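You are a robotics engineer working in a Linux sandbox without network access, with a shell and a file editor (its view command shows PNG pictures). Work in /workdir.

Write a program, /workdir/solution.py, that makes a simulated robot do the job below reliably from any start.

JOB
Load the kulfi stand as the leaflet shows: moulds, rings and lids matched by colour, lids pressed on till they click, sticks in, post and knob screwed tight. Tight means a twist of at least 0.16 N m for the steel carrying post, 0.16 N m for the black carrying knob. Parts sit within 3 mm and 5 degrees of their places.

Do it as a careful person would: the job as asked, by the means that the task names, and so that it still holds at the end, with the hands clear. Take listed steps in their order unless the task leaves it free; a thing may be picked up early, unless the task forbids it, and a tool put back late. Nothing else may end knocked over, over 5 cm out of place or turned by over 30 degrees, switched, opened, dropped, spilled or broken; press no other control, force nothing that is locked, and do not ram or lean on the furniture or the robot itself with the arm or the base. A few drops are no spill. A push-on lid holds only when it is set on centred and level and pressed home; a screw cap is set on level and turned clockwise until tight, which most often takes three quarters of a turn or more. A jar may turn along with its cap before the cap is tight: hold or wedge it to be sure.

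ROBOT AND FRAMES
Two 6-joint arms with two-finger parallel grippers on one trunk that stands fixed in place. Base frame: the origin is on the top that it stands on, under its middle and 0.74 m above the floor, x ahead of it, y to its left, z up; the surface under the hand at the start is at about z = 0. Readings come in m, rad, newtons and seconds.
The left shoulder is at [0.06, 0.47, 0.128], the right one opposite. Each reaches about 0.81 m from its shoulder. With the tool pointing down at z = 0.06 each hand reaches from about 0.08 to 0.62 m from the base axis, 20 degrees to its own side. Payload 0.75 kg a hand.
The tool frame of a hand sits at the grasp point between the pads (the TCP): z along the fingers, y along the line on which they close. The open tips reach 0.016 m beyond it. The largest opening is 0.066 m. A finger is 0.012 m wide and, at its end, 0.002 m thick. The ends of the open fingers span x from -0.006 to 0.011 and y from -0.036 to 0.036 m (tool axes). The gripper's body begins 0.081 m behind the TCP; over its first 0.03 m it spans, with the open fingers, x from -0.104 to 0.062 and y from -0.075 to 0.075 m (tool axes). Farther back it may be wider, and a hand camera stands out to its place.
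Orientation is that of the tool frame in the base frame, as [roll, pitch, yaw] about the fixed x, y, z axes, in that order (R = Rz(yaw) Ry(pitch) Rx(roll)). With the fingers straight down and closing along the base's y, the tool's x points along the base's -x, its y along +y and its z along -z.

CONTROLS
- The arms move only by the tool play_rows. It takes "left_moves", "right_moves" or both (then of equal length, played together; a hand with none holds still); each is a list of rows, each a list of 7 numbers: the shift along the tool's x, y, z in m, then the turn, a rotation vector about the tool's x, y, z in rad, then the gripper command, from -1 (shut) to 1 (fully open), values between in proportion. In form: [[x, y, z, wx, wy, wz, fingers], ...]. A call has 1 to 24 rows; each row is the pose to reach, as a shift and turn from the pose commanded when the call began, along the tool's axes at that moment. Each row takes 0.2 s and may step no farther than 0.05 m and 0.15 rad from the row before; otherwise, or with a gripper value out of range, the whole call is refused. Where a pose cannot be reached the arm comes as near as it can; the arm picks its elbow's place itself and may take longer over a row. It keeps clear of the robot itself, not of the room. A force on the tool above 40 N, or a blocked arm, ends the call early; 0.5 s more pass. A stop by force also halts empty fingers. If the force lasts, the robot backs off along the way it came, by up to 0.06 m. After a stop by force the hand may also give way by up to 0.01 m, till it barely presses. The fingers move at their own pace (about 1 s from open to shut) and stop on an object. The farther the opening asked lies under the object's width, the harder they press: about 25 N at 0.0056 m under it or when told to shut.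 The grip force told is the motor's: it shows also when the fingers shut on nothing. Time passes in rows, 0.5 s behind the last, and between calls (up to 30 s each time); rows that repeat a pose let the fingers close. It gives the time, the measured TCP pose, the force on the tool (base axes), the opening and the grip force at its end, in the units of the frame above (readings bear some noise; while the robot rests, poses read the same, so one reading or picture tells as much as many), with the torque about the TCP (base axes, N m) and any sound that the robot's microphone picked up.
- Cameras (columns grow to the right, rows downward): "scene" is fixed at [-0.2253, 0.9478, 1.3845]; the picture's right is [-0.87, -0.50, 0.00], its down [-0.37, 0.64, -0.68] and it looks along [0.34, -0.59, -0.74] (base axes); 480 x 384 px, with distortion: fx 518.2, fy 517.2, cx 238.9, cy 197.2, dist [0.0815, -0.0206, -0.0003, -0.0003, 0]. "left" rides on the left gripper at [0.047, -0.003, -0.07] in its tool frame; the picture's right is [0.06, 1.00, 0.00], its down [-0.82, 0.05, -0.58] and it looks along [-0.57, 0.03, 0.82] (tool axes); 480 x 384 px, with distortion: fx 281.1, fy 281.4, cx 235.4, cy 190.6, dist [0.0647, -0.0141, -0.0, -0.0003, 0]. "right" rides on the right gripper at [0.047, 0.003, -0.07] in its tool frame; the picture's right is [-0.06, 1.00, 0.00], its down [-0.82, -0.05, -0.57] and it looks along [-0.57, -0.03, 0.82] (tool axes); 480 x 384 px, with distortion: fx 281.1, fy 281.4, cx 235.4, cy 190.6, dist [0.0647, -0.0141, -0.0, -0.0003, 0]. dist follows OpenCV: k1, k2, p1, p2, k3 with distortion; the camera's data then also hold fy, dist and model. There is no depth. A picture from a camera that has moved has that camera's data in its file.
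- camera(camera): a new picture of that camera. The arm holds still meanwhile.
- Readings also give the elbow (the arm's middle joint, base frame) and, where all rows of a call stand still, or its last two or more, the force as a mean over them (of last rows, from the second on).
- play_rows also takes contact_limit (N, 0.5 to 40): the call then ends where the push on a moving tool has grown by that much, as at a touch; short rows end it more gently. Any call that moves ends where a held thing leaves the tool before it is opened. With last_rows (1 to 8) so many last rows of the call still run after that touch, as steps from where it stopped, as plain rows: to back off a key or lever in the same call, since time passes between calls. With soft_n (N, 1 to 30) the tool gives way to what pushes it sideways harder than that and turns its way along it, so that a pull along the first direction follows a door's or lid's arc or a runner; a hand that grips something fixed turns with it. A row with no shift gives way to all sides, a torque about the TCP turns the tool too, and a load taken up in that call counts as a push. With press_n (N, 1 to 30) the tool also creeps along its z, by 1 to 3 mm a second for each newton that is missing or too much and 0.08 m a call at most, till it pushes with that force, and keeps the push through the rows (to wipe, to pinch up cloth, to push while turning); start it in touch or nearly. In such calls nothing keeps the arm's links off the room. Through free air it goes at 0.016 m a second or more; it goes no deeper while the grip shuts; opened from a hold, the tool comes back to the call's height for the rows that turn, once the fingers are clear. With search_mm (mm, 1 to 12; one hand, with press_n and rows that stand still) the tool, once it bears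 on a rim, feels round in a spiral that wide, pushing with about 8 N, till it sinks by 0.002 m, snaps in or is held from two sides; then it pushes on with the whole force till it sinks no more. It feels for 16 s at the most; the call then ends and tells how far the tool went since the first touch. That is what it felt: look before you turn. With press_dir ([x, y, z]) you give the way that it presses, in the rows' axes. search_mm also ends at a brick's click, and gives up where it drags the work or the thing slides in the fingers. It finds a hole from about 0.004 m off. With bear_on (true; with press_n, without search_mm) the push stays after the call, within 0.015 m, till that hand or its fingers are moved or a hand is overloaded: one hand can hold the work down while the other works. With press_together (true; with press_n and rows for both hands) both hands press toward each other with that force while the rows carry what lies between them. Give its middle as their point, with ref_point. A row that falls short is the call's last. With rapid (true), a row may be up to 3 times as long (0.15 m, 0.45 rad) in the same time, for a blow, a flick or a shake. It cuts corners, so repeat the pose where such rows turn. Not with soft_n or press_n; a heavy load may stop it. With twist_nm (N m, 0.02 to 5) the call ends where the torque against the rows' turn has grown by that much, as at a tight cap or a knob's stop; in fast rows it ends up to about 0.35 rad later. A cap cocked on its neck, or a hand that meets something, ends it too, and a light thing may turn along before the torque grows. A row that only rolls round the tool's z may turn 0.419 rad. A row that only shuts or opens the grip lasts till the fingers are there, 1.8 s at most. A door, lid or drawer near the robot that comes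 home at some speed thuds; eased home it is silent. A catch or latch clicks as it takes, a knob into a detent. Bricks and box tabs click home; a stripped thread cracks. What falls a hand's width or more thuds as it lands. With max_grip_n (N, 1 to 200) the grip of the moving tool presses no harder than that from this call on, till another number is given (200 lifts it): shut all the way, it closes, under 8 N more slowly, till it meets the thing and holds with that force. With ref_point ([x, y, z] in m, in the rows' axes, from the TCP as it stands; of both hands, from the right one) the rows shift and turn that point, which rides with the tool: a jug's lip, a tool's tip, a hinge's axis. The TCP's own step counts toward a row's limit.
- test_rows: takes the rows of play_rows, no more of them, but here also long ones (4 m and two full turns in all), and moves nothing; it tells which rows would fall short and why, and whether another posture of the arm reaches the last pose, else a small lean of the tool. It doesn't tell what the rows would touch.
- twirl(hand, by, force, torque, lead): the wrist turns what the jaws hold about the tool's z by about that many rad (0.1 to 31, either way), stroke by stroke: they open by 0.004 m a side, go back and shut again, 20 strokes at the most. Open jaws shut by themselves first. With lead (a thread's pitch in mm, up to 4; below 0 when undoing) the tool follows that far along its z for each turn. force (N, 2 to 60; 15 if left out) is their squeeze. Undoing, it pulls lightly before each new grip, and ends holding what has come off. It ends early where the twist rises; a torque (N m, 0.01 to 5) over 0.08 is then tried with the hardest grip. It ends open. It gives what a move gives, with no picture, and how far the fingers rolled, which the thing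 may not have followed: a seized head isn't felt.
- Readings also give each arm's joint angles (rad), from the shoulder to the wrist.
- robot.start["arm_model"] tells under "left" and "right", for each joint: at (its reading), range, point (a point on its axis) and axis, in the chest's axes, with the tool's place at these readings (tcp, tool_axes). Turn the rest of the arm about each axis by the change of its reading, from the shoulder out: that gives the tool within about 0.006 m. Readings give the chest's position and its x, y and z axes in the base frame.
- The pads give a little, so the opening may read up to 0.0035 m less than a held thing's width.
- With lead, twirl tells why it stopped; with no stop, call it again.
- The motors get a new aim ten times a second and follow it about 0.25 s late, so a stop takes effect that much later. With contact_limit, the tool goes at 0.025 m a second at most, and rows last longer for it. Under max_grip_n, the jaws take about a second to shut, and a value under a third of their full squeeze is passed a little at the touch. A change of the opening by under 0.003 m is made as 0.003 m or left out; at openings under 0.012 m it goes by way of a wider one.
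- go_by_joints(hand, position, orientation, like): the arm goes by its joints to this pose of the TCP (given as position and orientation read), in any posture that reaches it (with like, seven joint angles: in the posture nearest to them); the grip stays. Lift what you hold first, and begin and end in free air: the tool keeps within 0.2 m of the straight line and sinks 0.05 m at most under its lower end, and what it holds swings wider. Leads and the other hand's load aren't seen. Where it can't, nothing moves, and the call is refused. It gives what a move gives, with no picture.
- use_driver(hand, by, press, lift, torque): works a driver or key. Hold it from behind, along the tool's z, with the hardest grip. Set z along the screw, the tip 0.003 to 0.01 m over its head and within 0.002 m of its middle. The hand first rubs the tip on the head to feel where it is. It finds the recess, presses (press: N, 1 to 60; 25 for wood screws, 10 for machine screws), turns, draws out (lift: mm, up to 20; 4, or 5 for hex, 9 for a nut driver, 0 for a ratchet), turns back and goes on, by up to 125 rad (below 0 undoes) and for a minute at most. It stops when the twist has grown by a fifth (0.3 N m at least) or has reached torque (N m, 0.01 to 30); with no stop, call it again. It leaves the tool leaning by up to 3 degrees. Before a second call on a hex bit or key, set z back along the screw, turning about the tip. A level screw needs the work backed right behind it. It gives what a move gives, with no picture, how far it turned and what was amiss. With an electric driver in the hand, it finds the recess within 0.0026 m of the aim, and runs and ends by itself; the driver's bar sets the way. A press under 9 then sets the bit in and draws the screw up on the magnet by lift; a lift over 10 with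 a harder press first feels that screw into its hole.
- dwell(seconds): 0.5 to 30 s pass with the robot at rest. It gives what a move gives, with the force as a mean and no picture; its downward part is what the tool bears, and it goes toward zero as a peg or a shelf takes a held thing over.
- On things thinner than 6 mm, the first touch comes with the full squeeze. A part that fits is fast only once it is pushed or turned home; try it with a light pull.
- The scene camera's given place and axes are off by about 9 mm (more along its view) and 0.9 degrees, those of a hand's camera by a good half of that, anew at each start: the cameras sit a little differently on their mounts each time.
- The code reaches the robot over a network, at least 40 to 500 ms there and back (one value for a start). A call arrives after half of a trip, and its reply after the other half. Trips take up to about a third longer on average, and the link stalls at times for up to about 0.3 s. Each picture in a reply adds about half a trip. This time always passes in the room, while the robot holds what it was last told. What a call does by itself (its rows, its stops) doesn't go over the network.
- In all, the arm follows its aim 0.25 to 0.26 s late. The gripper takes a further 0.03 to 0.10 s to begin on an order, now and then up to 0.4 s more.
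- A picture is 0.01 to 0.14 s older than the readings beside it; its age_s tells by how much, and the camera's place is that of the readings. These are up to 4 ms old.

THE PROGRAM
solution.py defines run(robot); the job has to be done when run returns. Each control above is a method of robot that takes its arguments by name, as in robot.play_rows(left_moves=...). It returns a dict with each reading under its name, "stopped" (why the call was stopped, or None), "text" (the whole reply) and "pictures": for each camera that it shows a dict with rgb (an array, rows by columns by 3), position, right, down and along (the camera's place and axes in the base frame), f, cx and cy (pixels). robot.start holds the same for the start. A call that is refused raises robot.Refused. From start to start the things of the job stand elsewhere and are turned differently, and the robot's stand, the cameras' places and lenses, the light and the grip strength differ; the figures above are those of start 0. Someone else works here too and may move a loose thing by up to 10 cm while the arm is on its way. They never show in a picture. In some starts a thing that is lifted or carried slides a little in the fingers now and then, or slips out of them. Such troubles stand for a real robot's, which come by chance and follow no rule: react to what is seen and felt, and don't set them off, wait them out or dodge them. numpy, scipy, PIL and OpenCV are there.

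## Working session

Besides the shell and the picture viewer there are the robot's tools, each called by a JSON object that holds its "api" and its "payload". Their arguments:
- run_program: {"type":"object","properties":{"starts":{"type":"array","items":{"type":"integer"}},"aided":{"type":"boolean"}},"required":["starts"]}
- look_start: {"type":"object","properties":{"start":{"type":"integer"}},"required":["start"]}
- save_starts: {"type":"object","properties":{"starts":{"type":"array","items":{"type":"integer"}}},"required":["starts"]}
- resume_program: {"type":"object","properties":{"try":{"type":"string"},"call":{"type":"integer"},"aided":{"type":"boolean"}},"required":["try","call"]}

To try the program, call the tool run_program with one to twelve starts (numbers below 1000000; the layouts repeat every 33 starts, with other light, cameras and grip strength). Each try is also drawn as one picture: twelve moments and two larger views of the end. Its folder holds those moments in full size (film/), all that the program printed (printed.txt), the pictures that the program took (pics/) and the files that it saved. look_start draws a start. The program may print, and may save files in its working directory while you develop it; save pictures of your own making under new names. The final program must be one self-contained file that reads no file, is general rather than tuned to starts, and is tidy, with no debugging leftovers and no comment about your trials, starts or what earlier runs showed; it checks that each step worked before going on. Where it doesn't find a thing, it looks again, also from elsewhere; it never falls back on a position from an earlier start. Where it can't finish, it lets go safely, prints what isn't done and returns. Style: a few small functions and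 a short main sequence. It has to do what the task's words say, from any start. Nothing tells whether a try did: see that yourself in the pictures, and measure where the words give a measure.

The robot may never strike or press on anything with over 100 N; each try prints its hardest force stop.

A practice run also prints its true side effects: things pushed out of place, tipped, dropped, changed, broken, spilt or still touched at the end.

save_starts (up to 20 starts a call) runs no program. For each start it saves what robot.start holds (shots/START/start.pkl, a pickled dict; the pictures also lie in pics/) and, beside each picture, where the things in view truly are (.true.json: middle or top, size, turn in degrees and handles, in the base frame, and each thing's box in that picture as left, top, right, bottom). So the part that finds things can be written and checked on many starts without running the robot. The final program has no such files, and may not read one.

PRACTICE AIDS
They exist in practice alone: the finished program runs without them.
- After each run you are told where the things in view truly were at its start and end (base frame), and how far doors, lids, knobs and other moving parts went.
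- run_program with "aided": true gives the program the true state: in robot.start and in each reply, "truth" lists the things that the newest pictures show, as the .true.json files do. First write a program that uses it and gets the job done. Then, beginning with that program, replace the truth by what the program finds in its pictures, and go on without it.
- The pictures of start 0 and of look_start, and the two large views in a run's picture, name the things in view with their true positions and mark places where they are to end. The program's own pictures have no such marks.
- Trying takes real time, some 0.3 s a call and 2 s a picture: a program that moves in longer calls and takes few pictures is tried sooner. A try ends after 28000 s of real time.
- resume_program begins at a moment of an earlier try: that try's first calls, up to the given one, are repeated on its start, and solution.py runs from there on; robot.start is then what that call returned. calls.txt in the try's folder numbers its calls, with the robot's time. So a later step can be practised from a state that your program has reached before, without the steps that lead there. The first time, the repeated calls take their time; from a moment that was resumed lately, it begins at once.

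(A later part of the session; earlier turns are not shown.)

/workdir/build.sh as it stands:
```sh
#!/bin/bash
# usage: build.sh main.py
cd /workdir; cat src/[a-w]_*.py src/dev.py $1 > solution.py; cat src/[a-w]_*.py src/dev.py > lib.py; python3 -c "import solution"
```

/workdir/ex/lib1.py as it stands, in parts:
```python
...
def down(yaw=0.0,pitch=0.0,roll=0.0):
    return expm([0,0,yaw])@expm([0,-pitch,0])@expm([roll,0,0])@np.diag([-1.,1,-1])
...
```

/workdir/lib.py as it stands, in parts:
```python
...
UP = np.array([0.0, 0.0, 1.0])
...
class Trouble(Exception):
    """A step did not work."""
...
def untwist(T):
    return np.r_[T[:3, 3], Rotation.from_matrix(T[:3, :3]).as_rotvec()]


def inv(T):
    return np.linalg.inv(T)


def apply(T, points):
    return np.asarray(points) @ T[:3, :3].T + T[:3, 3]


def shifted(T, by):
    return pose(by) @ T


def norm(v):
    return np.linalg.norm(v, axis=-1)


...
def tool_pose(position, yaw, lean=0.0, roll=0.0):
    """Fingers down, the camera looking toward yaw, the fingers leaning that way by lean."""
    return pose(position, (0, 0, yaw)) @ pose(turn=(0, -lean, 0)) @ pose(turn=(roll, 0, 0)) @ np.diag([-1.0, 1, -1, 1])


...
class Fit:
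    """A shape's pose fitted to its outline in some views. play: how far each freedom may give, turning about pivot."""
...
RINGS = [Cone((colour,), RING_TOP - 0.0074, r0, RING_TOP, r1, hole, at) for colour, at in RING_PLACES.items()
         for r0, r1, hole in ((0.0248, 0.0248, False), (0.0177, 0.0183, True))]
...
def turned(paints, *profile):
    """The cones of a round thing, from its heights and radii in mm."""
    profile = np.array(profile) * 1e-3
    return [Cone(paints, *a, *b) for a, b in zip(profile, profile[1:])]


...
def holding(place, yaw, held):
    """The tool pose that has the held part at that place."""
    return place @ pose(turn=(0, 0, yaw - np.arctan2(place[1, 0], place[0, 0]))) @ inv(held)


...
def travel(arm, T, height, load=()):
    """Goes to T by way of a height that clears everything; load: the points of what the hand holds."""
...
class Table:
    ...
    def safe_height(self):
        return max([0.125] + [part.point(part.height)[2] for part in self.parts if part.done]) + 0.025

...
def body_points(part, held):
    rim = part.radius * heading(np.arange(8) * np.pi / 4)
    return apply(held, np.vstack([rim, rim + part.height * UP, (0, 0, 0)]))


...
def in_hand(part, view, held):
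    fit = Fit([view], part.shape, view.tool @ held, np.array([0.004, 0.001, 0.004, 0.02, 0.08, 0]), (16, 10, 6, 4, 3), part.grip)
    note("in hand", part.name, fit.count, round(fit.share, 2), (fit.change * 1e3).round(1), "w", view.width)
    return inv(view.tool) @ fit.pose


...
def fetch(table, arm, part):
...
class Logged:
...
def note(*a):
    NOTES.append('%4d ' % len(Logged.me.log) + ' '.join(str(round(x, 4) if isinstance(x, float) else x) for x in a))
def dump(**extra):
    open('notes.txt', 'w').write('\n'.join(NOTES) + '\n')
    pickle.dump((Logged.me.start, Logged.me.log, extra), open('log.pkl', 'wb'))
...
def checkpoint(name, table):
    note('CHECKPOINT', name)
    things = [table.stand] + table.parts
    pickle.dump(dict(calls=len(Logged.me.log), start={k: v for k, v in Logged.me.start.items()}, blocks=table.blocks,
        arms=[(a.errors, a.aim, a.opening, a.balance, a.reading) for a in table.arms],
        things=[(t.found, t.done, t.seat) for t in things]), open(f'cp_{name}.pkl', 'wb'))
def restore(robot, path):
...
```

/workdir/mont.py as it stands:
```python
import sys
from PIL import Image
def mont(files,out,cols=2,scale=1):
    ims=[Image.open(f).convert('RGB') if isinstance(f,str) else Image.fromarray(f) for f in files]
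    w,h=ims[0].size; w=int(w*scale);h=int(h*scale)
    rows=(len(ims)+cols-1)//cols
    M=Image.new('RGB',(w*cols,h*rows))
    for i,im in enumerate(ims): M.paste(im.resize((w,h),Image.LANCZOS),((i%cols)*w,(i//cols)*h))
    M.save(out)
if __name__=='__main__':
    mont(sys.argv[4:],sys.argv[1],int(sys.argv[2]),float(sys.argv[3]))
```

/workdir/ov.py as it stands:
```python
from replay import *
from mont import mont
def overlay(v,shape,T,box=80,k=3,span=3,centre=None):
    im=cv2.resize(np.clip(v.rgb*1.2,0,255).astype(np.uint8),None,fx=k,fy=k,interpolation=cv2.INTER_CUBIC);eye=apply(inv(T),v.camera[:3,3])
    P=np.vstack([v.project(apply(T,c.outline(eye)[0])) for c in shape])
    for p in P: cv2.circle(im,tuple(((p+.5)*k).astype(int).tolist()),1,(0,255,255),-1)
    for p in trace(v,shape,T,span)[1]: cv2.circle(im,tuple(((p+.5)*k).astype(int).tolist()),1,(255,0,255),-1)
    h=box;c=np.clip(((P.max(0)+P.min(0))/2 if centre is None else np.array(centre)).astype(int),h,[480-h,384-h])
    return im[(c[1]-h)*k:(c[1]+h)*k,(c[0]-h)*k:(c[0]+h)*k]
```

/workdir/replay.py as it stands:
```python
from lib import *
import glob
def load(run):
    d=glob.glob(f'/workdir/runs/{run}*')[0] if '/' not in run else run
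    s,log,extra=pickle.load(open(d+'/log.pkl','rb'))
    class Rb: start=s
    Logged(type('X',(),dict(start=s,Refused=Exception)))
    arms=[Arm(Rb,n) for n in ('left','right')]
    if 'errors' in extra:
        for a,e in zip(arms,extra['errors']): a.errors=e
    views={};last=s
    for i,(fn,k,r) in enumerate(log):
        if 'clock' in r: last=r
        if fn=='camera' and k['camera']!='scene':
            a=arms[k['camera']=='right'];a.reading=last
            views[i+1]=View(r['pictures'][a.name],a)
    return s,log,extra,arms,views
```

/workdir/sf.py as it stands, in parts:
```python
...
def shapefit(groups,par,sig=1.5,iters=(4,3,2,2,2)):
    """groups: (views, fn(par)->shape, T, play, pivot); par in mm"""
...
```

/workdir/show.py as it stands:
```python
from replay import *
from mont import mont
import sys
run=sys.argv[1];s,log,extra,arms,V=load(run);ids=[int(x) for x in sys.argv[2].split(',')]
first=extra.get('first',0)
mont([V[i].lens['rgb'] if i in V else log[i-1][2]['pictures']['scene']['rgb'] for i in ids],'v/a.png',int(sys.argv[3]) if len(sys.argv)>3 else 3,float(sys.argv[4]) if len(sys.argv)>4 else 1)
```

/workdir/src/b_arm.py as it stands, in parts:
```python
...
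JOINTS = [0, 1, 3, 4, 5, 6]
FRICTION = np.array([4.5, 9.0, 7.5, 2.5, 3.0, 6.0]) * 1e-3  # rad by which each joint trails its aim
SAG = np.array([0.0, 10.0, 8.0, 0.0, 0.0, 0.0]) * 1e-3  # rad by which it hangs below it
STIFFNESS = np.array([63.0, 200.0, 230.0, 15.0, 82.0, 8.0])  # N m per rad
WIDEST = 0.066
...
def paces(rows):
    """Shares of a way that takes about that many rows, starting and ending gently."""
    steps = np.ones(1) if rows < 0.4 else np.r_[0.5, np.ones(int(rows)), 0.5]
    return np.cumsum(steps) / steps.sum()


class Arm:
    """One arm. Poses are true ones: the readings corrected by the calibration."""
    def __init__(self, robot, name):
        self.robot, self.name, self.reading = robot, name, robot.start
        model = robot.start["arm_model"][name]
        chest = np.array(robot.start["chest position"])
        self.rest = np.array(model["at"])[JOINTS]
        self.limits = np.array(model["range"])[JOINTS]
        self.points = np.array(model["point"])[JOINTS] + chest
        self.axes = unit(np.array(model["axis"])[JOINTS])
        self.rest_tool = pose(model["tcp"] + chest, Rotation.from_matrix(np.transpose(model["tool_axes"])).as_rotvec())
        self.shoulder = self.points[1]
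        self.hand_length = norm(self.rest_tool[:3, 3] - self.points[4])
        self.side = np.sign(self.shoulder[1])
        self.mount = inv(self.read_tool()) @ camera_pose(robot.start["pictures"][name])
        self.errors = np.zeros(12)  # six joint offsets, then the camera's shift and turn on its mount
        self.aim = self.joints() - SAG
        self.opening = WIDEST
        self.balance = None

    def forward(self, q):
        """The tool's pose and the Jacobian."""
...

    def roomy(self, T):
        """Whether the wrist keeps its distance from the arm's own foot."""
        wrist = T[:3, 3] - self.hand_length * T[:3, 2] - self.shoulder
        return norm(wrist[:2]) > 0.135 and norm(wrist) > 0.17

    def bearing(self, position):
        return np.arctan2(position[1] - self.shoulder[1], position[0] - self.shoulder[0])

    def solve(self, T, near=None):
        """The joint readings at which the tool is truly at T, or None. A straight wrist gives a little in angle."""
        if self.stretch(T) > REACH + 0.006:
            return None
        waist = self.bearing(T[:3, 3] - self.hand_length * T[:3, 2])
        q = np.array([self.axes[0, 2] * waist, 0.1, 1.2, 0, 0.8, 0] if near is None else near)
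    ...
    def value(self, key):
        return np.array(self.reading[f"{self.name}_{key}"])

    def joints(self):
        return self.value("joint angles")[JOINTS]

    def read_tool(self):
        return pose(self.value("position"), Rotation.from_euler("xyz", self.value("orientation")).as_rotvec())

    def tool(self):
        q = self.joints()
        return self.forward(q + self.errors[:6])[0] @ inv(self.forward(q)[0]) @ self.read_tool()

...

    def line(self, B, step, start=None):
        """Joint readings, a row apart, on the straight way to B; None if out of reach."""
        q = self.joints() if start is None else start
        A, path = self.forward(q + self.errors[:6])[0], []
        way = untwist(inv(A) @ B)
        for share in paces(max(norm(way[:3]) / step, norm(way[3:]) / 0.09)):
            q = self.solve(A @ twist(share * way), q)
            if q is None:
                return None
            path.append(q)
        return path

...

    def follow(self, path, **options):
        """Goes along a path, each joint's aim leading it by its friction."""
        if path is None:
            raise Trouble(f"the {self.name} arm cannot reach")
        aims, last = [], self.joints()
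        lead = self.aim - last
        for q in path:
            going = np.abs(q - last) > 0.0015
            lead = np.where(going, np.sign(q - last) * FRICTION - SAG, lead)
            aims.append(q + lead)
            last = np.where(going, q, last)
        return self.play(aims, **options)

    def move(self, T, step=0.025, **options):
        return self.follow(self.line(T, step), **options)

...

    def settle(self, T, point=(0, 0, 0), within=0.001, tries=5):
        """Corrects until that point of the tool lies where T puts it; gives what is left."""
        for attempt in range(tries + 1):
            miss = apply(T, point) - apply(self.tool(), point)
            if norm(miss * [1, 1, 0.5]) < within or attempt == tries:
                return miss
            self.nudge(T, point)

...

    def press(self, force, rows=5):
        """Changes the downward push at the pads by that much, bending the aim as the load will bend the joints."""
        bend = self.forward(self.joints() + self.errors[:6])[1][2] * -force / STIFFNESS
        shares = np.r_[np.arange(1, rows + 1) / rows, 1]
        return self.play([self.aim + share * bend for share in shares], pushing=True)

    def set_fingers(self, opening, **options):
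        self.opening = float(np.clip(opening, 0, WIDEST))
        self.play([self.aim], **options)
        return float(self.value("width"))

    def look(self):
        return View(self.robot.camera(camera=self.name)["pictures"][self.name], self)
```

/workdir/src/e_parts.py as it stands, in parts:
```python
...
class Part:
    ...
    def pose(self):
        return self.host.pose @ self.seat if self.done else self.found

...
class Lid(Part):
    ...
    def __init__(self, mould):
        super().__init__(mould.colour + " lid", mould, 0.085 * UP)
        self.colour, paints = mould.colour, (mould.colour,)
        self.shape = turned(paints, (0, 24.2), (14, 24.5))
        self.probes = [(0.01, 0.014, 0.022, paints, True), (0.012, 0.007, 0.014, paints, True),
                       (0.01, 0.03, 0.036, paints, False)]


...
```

```bash
cd /workdir
python3 - <<'E'
import re
s=open('src/b_arm.py').read()
s=s.replace('''FRICTION = np.array([4.5, 9.0, 7.5, 2.5, 3.0, 6.0]) * 1e-3  # rad by which each joint trails its aim
SAG = np.array([0.0, 10.0, 8.0, 0.0, 0.0, 0.0]) * 1e-3  # rad by which it hangs below it
''','''FRICTION = np.array([[4.7, 0, 5, 4, 3, 7], [0, 26, 12, 0, 18, 0]]) * 1e-3  # rad a joint trails its aim; more per m of lever
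SAG = np.array([0, 36, 25, 30, 20, 0]) * 1e-3  # rad it hangs below its aim, per m of lever
JERK = np.array([0, 0, 0.4, 0, 0.6, 0])  # the share of its friction that a joint makes up by itself in a small step
''')
s=s.replace("        self.aim = self.joints() - SAG\n","        self.aim = self.joints() - self.slack(self.joints())[0]\n")
a=s.index("    def roomy(self, T):"); b=s.index("    def bearing(")
s=s[:a]+'''    def roomy(self, T):
        """Whether hand and wrist keep their distance from the arm's own foot."""
        wrist = T[:3, 3] - self.hand_length * T[:3, 2] - self.shoulder
        askew = norm(untwist(inv(tool_pose(T[:3, 3], self.bearing(T[:3, 3]))) @ T)[3:])
        needed = 0.138 + min(0.25 * askew, 0.085 if T[2, 3] < 0.08 else 0.035)
        return norm(wrist[:2]) > 0.09 and norm(wrist) > 0.17 and norm(T[:2, 3] - self.shoulder[:2]) > needed

    def slack(self, q):
        """How far each joint sags from its aim in that posture, and how far it sticks either way."""
        lever = self.forward(q)[1][2]
        return -SAG * lever, FRICTION[0] + FRICTION[1] * np.abs(lever)

'''+s[b:]
a=s.index("    def tool(self):"); b=s.index("    def line(")
s=s[:a]+'''    def tool(self, q=None):
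        """The tool's pose now, or at joints near the present ones."""
        now = self.joints()
        return self.forward((now if q is None else q) + self.errors[:6])[0] @ inv(self.forward(now)[0]) @ self.read_tool()

    def play(self, aims, touching=False, **options):
        """Sends joint aims as rows; tells why the arm was stopped, if it was. In free air, learns where its aim lies."""
        for first in range(0, len(aims), 24):
            back, batch, expected = inv(self.forward(self.aim)[0]), aims[first:first + 24], self.joints()
            rows = [[*untwist(back @ self.forward(q)[0]).tolist(), 2 * self.opening / WIDEST - 1] for q in batch]
            self.reading = self.robot.play_rows(**{self.name + "_moves": rows}, **options)
            if self.reading["stopped"]:
                self.aim = self.joints()
                return self.reading["stopped"]
            for aim in batch:
                sag, stick = self.slack(aim)
                expected = np.clip(expected, aim + sag - stick, aim + sag + stick)
            self.aim = batch[-1] + (0 if touching else 0.6 * (self.joints() - expected))
        return None

'''+s[b:]
a=s.index("    def follow("); b=s.index("    def move(")
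s=s[:a]+'''    def follow(self, path, **options):
        """Goes along a path, each joint's aim leading it by its friction."""
        if path is None:
            raise Trouble(f"the {self.name} arm cannot reach")
        aims, last = [], self.joints()
        lead = self.aim - last + self.slack(last)[0]
        for q in path:
            going, (sag, stick) = np.abs(q - last) > 0.0015, self.slack(q)
            lead = np.where(going, np.sign(q - last) * stick, lead)
            aims.append(q + lead - sag)
            last = np.where(going, q, last)
        return self.play(aims, **options)

'''+s[b:]
a=s.index("    def settle("); b=s.index("    def press(")
s=s[:a]+'''    def sunk(self, T, point):
        """The joints as they are, but the shoulder turned till that point of the tool is as high as T puts it."""
        q = self.joints()
        for _ in range(3):
            now = apply(self.tool(q), point)
            q[1] += (apply(T, point)[2] - now[2]) / (apply(self.tool(q + [0, 1e-3, 0, 0, 0, 0]), point) - now)[2] * 1e-3
        return q

    def settle(self, T, point, within, tries=6, ahead=False):
        """Corrects until that point of the tool lies where T puts it; or, ahead, will do so once the shoulder sinks."""
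        for attempt in range(tries + 1):
            q = self.sunk(T, point) if ahead else self.joints()
            miss = apply(T, point) - apply(self.tool(q), point)
            if norm(miss * [1, 1, 0.6]) < within * (1 + 0.1 * attempt) or attempt == tries:
                return miss
            change = self.correction(q, T, point, ahead)
            sag, stick = self.slack(self.joints())
            self.play([np.where(change != 0, self.joints() + change + np.sign(change) * stick * (1 - JERK) - sag, self.aim)])

    def correction(self, q, T, point, ahead):
        """A small step from q toward T that moves as few joints as it can."""
        now, J = self.tool(q), self.forward(q + self.errors[:6])[1]
        J[:3] += np.cross(J[3:].T, apply(now, point) - now[:3, 3]).T
        weight = np.array([1, 1, 0 if ahead else 0.6, 0.04, 0.04, 0.02])
        miss = np.r_[apply(T, point) - apply(now, point), untwist(T @ inv(now))[3:]] * weight
        J, best = J * weight[:, None], (np.inf, None)
        for used in itertools.product((False, True), repeat=6):
            part = J * used
            change = np.linalg.solve(part.T @ part + 2e-4 * np.eye(6), part.T @ miss)
            cost = norm(miss - J @ change) ** 2 + 0.002 ** 2 * (part ** 2).sum()
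            if any(used) and not (ahead and used[1]) and cost < best[0]:
                best = cost, change
        return best[1]

    def over(self, T, gap):
        """The pose from which the shoulder alone sinks the tool by gap to T."""
        q = self.solve(T, self.joints())
        if q is None:
            raise Trouble(f"the {self.name} arm cannot reach")
        q[1] += gap / self.forward(q)[1][2, 1]
        return self.forward(q + self.errors[:6])[0]

    def sink(self, T, point, step=0.003, **options):
        """Lowers that point to the height T gives it by the shoulder alone, which moves it straight down."""
        start, goal = self.joints(), self.sunk(T, point)
        rows = norm(self.tool(goal)[:3, 3] - self.tool()[:3, 3]) / step
        return self.follow([start + share * (goal - start) for share in paces(rows)], touching=True, **options)

'''+s[b:]
s=s.replace("for share in shares], pushing=True)","for share in shares], touching=True)")
s=s.replace("self.play([self.aim], **options)","self.play([self.aim], touching=True, **options)")
open('src/b_arm.py','w').write(s)
s=open('src/e_parts.py').read()
s=s.replace("mould, 0.085 * UP","mould, 0.0867 * UP")
open('src/e_parts.py','w').write(s)
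E
cat > ex/m8.py <<'E'
def stand_fit(table, view):
    fit = Fit([view], RINGS, table.stand.pose, np.array([.004,.004,.003,.004,.004,.02]))
    note('stand', fit.count, round(fit.share,2), (fit.change*1e3).round(1), fit.pose[:3,3])
def run(robot):
    robot = Logged(robot)
    table = restore(robot, '/workdir/runs/010_start4/cp_moulds.pkl')
    L, R = arms = table.arms
    for m in table.moulds: m.seat[2,3]=0.0085
    try:
        global PAD
        PAD=np.array([0,0,0.008])
        part=table.post
        held, yaw = fetch(table, L, part)
        load=[body_points(part, held)]
        seat=part.host.pose@part.seat
        T=holding(seat, yaw, held)
        travel(L, shifted(T,0.07*UP), table.safe_height(), load)
        v=L.look(); held=in_hand(part,v,held); stand_fit(table,v)
        T=holding(seat, yaw, held); foot=held[:3,3]
        L.move(L.over(shifted(T,0.012*UP),0.012),0.01)
        st=lambda: ((L.tool()@held)[:3,3]-seat[:3,3])*1e3
        note('over',st(),L.settle(shifted(T,0.012*UP),foot,0.0008,ahead=True)*1e3, st())
        L.look()
        checkpoint('post_over',table); pickle.dump((held,yaw),open('held.pkl','wb'))
        for z in (12,8,4,0,-4):
            L.sink(shifted(T,z*1e-3*UP),foot); note('sunk',z,st(),L.value('contact_force'))
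        L.look()
        r=L.reading=robot.twirl(hand='left',by=6.3,force=25,torque=0.2,lead=1.25); note(r['text'],st())
        L.look()
        robot.camera(camera='scene')
    finally:
        dump(errors=[a.errors for a in arms])
E
./build.sh ex/m8.py
```

```text
(no output)
```

{"api": "resume_program", "payload": {"try": "010_start4", "call": 190}}

```text
start 4: the program ran to its end; ended at 377 s after 24 calls; force stops 0; side effects: none; picture: runs/014_start4/film.png
truly, at the start (base frame, m): kulfi stand middle [0.279, 0.042, 0.034], turned 179.0 degrees; red kulfi mould middle [0.31, 0.251, 0.054], turned -102.0 degrees; kulfi stick middle [0.362, -0.154, 0.051], turned -87.0 degrees; yellow kulfi mould middle [0.019, 0.29, 0.048], turned -106.0 degrees; kulfi stick middle [0.365, -0.209, 0.051], turned -87.0 degrees; green kulfi mould middle [0.384, 0.235, 0.054], turned -102.0 degrees; kulfi stick middle [0.368, -0.264, 0.051], turned -87.0 degrees; blue kulfi mould middle [0.107, 0.216, 0.048], turned -56.0 degrees; kulfi stick middle [0.421, -0.151, 0.051], turned -87.0 degrees; orange kulfi mould middle [0.327, 0.329, 0.054], turned -102.0 degrees; kulfi stick middle [0.424, -0.206, 0.051], turned -87.0 degrees; purple kulfi mould middle [0.401, 0.313, 0.054], turned -102.0 degrees; kulfi stick middle [0.427, -0.261, 0.051], turned -87.0 degrees; red mould lid middle [0.241, -0.224, 0.007], turned -96.0 degrees; yellow mould lid middle [0.029, -0.168, 0.007], turned 152.0 degrees; green mould lid middle [0.142, -0.115, 0.007], turned -107.0 degrees
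truly, at the end (base frame, m): kulfi stand middle [0.279, 0.042, 0.034], turned 179.0 degrees; red kulfi mould middle [0.211, 0.044, 0.056], turned -132.0 degrees; kulfi stick middle [0.362, -0.154, 0.051], turned -87.0 degrees; yellow kulfi mould middle [0.244, -0.016, 0.056], turned -52.0 degrees; kulfi stick middle [0.365, -0.209, 0.051], turned -87.0 degrees; green kulfi mould middle [0.312, -0.02, 0.056], turned -132.0 degrees; kulfi stick middle [0.368, -0.264, 0.051], turned -87.0 degrees; blue kulfi mould middle [0.347, 0.04, 0.056], turned -51.0 degrees; orange kulfi mould middle [0.314, 0.101, 0.056], turned -130.0 degrees; purple kulfi mould middle [0.246, 0.101, 0.056], turned -138.0 degrees; red mould lid middle [0.241, -0.224, 0.007], turned -96.0 degrees; yellow mould lid middle [0.029, -0.168, 0.007], turned 152.0 degrees; green mould lid middle [0.142, -0.115, 0.007], turned -107.0 degrees; blue mould lid middle [0.128, -0.328, 0.007], turned -13.0 degrees; orange mould lid middle [0.253, -0.15, 0.007], turned -176.0 degrees; purple mould lid middle [0.13, -0.191, 0.007], turned -104.0 degrees
```

```bash
cd /workdir; grep -v calib $(ls -d runs/*|tail -1)/notes.txt | tr -s ' '
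```

```text
 2 measure post 46 0.96 [ 0.9 0.2 6.8 0. -0. -0. ] [0.4159 0.4542 0.0068]
 2 plan post cost 0.0 lean 0.0 turns -0.0 -0.0
 4 measure post 45 0.94 [ 0. 0.2 0.7 0. 0. -0. ] [0.4159 0.4544 0.0075]
 5 pre [ 0.0201 -0.6354 0.4964]
 6 at [-0.2186 1.1005 0.5099]
 7 grip 0.0248 24.3
 9 in hand post 14 0.54 [ -0.6 -1.2 3.1 3.4 -58.7 0. ] w 0.0248
 11 in hand post 12 0.46 [ 0.2 -0.1 -0.4 3.9 -8.2 0. ] w 0.0248
 11 stand 113 0.29 [ 0.4 0.6 2.4 0.2 0.2 -3.7] [0.2838 0.0411 0.0025]
 14 over [ 3.0093 -0.7882 24.4324] [-0.6944 0.2382 -0. ] [ 1.3941 -1.5442 24.5587]
 15 CHECKPOINT post_over
 16 sunk 12 [-0.9112 -0.4181 17.1058] [-3.7 7. 4.9]
 17 sunk 8 [ 0.1834 -1.9947 17.1289] [ 1.4 -1.4 13.1]
 18 sunk 4 [ 0.3935 -2.0849 17.1235] [-2.4 3.4 12. ]
 19 sunk 0 [ 0.4082 -2.0146 16.6205] [-1.8 5.1 15.4]
 20 sunk -4 [ 0.9762 -2.2032 13.6165] [-2. 1.8 18.7]
 22 ! twirl the grip shut on nothing {'fingers rolled': 2.618, 'strokes': 2}
 22 clock: 376.0
left_position: [0.2915, 0.0392, 0.1511]
left_orientation: [-3.126, 0.134, -0.963]
left_contact_force: [3.3, -5.7, 1.4]
left_mean force: [3.32, -6.15, 1.97]
left_torque: [0.04, 0.06, 0.0]
left_width: 0.0
left_finger_force: 19.1
left_joint angles: [1.079, 0.588, 0.0, 0.969, 0.0, 1.721, -3.03]
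left_elbow: [0.1619, 0.2798, 0.3449]
right_position: [0.3508, -0.5061, 0.2703]
right_orientation: [3.063, 0.131, 2.892]
right_contact_force: [-1.2, -0.5, 0.3]
right_mean force: [-0.05, -0.1, -0.02]
right_torque: [0.02, 0.03, -0.03]
right_width: 0.0661
right_finger_force: 0.0
right_joint angles: [-0.169, -0.302, 0.0, 1.754, 0.068, 1.553, 0.077]
right_elbow: [0.0279, -0.465, 0.4322]
chest position: [-0.0, -0.0, 0.128]
chest axes: [[1.0, 0.0, 0.0], [0.0, 1.0, 0.0], [0.0, 0.0, 1.0]]
fingers rolled: 2.618
strokes: 2
stopped: the grip shut on nothing [-1.2299 9.0776 4.152 ]
```

```bash
cd /workdir; python3 show.py 014 2,4,9,11,15,21,23,24 4 1
```

```text
(no output)
```

View /workdir/v/a.png

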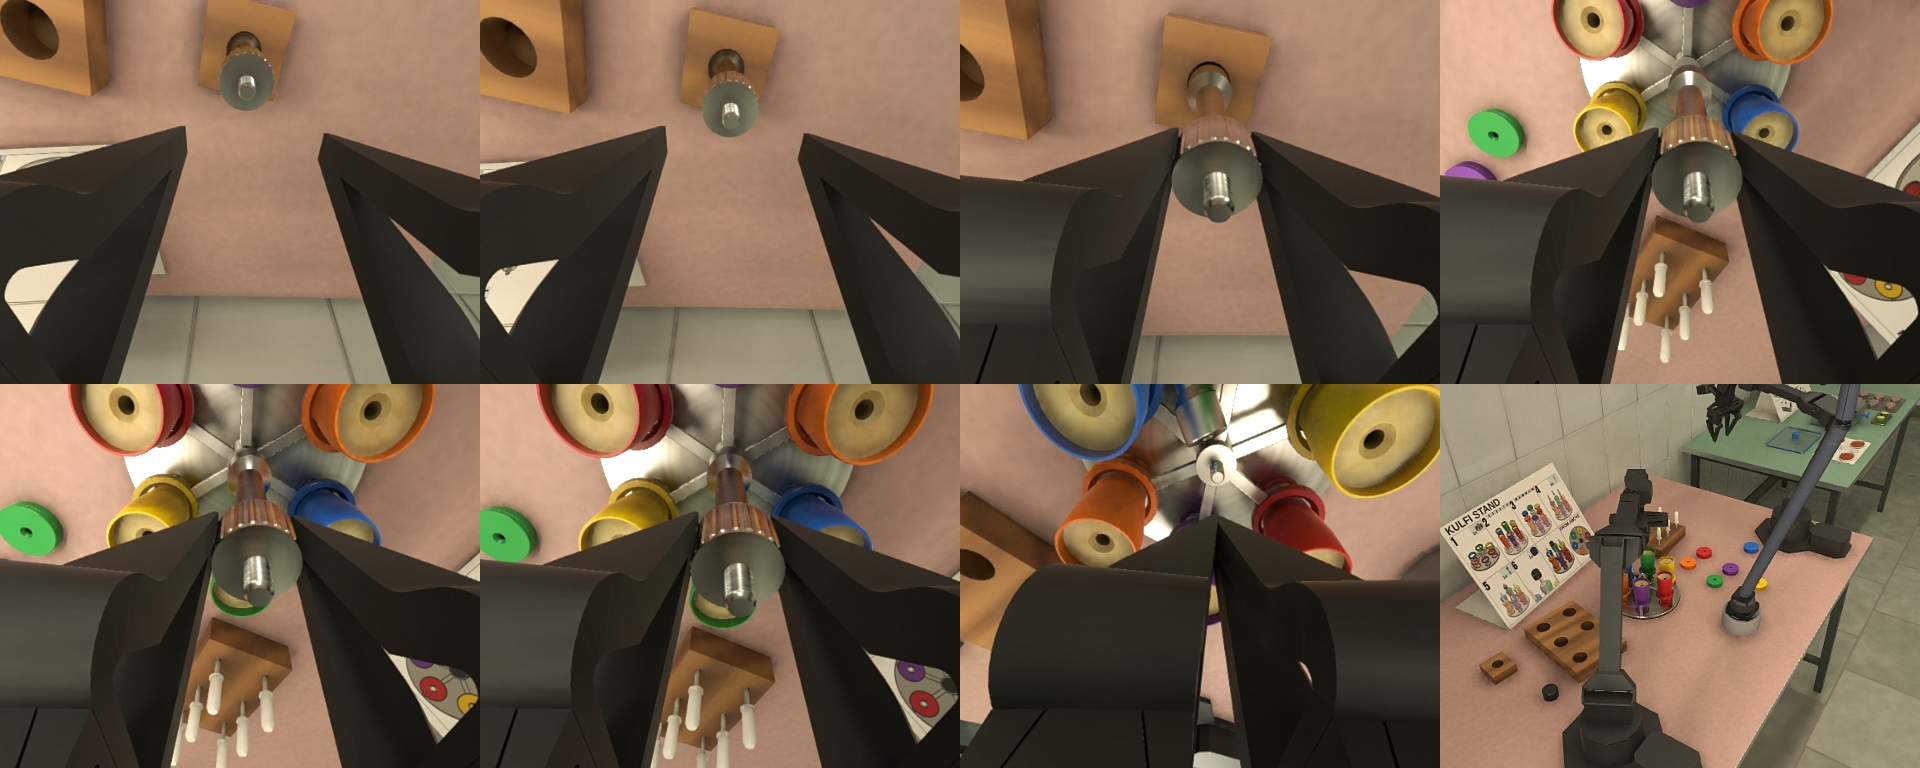

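```bash
cd /workdir; python3 - <<'E'
from replay import *
from mont import mont
s,log,extra,arms,V=load('014')
ims=[cv2.resize(V[i].lens['rgb'][30:240,190:320],None,fx=4,fy=4,interpolation=cv2.INTER_CUBIC) for i in (9,11,15)]
mont(ims,'v/a.png',3)
E
python3 - <<'E'
import pickle,sys
sys.path.insert(0,'/workdir')
s,log,extra=pickle.load(open('/workdir/runs/006_start0/log.pkl','rb'))
print([(i+1,k['camera']) for i,(fn,k,r) in enumerate(log) if fn=='camera'])
E
cat sf.py
```

```text
[(5, 'left'), (7, 'left'), (9, 'left'), (11, 'left'), (13, 'left'), (15, 'left'), (17, 'left'), (19, 'left'), (21, 'left'), (23, 'left'), (26, 'right'), (28, 'right'), (30, 'right'), (32, 'right'), (34, 'right'), (36, 'right'), (38, 'right'), (40, 'right'), (42, 'right'), (44, 'right'), (49, 'left'), (56, 'left'), (63, 'left'), (70, 'left'), (77, 'left'), (81, 'left'), (84, 'left'), (88, 'left'), (96, 'left'), (101, 'left'), (108, 'left'), (116, 'left'), (123, 'left'), (132, 'right'), (139, 'right'), (144, 'right'), (152, 'right'), (155, 'right'), (162, 'right'), (166, 'left'), (168, 'left'), (170, 'left'), (172, 'left'), (174, 'left'), (176, 'left'), (178, 'left'), (181, 'right'), (183, 'right'), (185, 'right'), (187, 'right'), (189, 'right'), (191, 'right'), (193, 'right'), (194, 'scene')]
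from ov import *
def shapefit(groups,par,sig=1.5,iters=(4,3,2,2,2)):
    """groups: (views, fn(par)->shape, T, play, pivot); par in mm"""
    par=np.array(par,float);p0=par.copy();groups=[list(g) for g in groups];T0=[g[2].copy() for g in groups]
    for g in groups: g[2]=Fit(g[0],g[1](*par),g[2],np.array(g[3]),(12,8,5,3),g[4]).pose
    for span in iters:
        H=np.diag(np.ones(len(par))/sig**2);b=(par-p0)/sig**2;res=[];back=[]
        for g,t0 in zip(groups,T0):
            views,fn,T,play,piv=g;Js=[];Jp=[];ms=[]
            for v in views:
                sh=fn(*par);pts,edge,nrm,_=trace(v,sh,T,span);eye=apply(inv(T),v.camera[:3,3])
                outs=[c.outline(eye)[0] for c in sh];idx=norm(pts[:,None]-np.vstack(outs)[None]).argmin(1)
                f=lambda P,S:((v.project(apply(S,P))-edge)*nrm).sum(1);m=f(pts,T);ms.append(m)
                Jp.append(np.transpose([(f(pts,T@pose(piv*UP)@twist(d)@pose(-piv*UP))-m)/1e-6 for d in 1e-6*np.eye(6)]));cols=[]
                for d in .01*np.eye(len(par)):
                    P=[]
                    for p,c0,c1 in zip(outs,sh,fn(*(par+d))):
                        s=(p[:,2]-c0.z0)/(c0.z1-c0.z0);P.append(unit(p*[1,1,0])*(c1.r0+s*(c1.r1-c1.r0))[:,None]+np.outer(c1.z0+s*(c1.z1-c1.z0),UP))
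                    cols.append((f(np.vstack(P)[idx],T)-m)/.01)
                Js.append(np.transpose(cols))
            Js,Jp,m=np.vstack(Js),np.vstack(Jp),np.concatenate(ms);w=1/(1+(m/(span/4))**2);res.append(m)
            x=untwist(pose(-piv*UP)@inv(t0)@T@pose(piv*UP));pl=np.maximum(play,1e-7)**-2.
            A=Jp.T@(Jp*w[:,None])+np.diag(pl);B=Jp.T@(Js*w[:,None]);gp=Jp.T@(w*m)+pl*x
            H+=Js.T@(Js*w[:,None])-B.T@np.linalg.solve(A,B);b+=Js.T@(w*m)-B.T@np.linalg.solve(A,gp);back.append((A,B,gp))
        d=-np.linalg.solve(H,b);par+=d
        for g,(A,B,gp) in zip(groups,back): g[2]=g[2]@pose(g[4]*UP)@twist(-np.linalg.solve(A,gp+B@d))@pose(-g[4]*UP)
    print('par',par.round(2),'sd',np.sqrt(np.diag(inv(H))).round(2)/4,'med',[round(float(np.median(abs(r))),2) for r in res],[len(r) for r in res])
    return par,[g[2] for g in groups]
```

View /workdir/v/a.png

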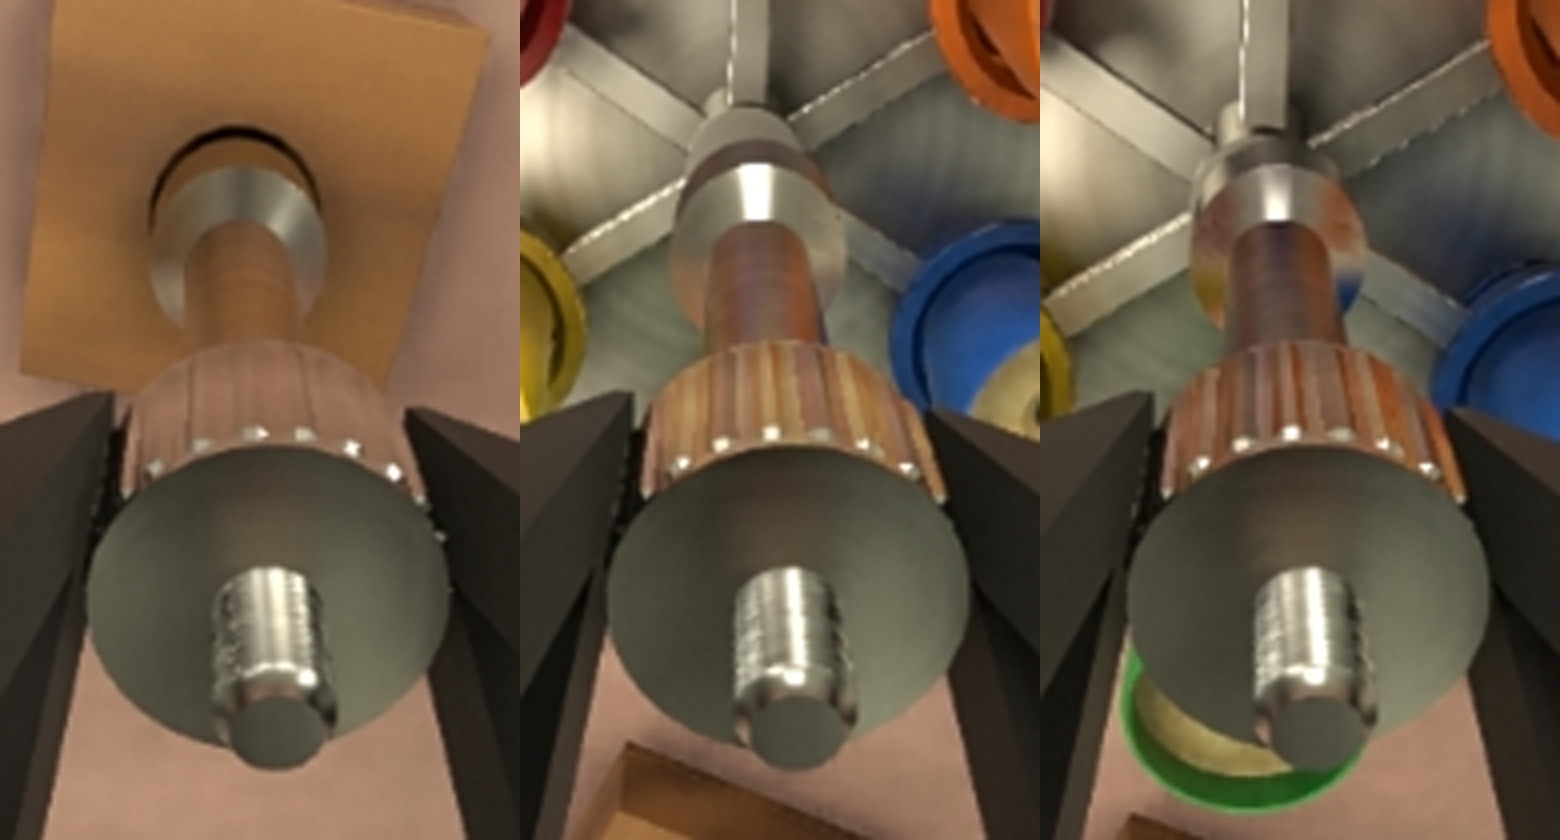

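```bash
cd /workdir; python3 - <<'E'
from sf import *
s,log,extra,arms,V=load('014')
v=V[9]; print(arms[0].mount[:3,3], arms[0].errors[6:])
def shp(z,r,R): return turned(("steel",),(104.5,R),(105,R))+turned(("steel",),(z-.5,r),(z,r))
# post pose at the grasp
a=arms[0]; a.reading=log[5][2]; T6=a.tool(); P=pose((0.4159,0.4544,0.0075)); held=inv(T6)@P
print('held',untwist(held))
for z in (12,16,20):
    f=Fit([v],shp(z,10.5,13.2),v.tool@held,np.array([.004,.004,.004,.03,.03,0]),(10,6,4,3,2),0.094); print(z,f.count,f.share,f.change*1e3)
par,Ts=shapefit([([v],shp,v.tool@held,[.002,.002,.002,.002,.002,0],0.094),([V[2],V[4]],shp,P,[.002,.002,.002,.002,.002,0],0.094)],[16,10.5,13.2],sig=4)
print([untwist(pose(-.094*UP)@inv(a)@b@pose(.094*UP))*1e3 for a,b in zip((v.tool@held,P),Ts)])
s,log,extra,arms,W=load('006')
ims=[overlay(v,shp(*par),Ts[0],110,3),overlay(V[4],shp(*par),Ts[1],55,6)]
mont(ims,'v/a.png',2)
mont([W[i].lens['rgb'] for i in (166,168,170,172,174,176,178,181,183,185,187,189,191,193)],'v/b.png',4)
E
```

```text
[ 0.0468 -0.0032 -0.0693] [-0.0054  0.004  -0.0036  0.0003 -0.0056 -0.0044]
held [ 0.0003  0.0012  0.1015 -0.0904 -3.1401  0.0017]
12 30 0.410958904109589 [ -1.7646  -1.1974   4.3038  23.4529 -22.0722  -0.    ]
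16 29 0.3972602739726027 [ -2.0202  -1.2387   4.5731  20.0857 -13.906   -0.    ]
20 30 0.410958904109589 [-2.2836 -1.282   4.8531 16.6655 -5.319  -0.    ]
par [19.26 12.2  13.21] sd [0.4825 0.085  0.0325] med [0.17, 0.2] [27, 84]
[array([ 0.4697, -0.9602,  1.7808,  0.4106, -0.2462,  0.    ]), array([-0.2561, -0.1506,  0.357 ,  0.0345,  0.0452, -0.    ])]
```

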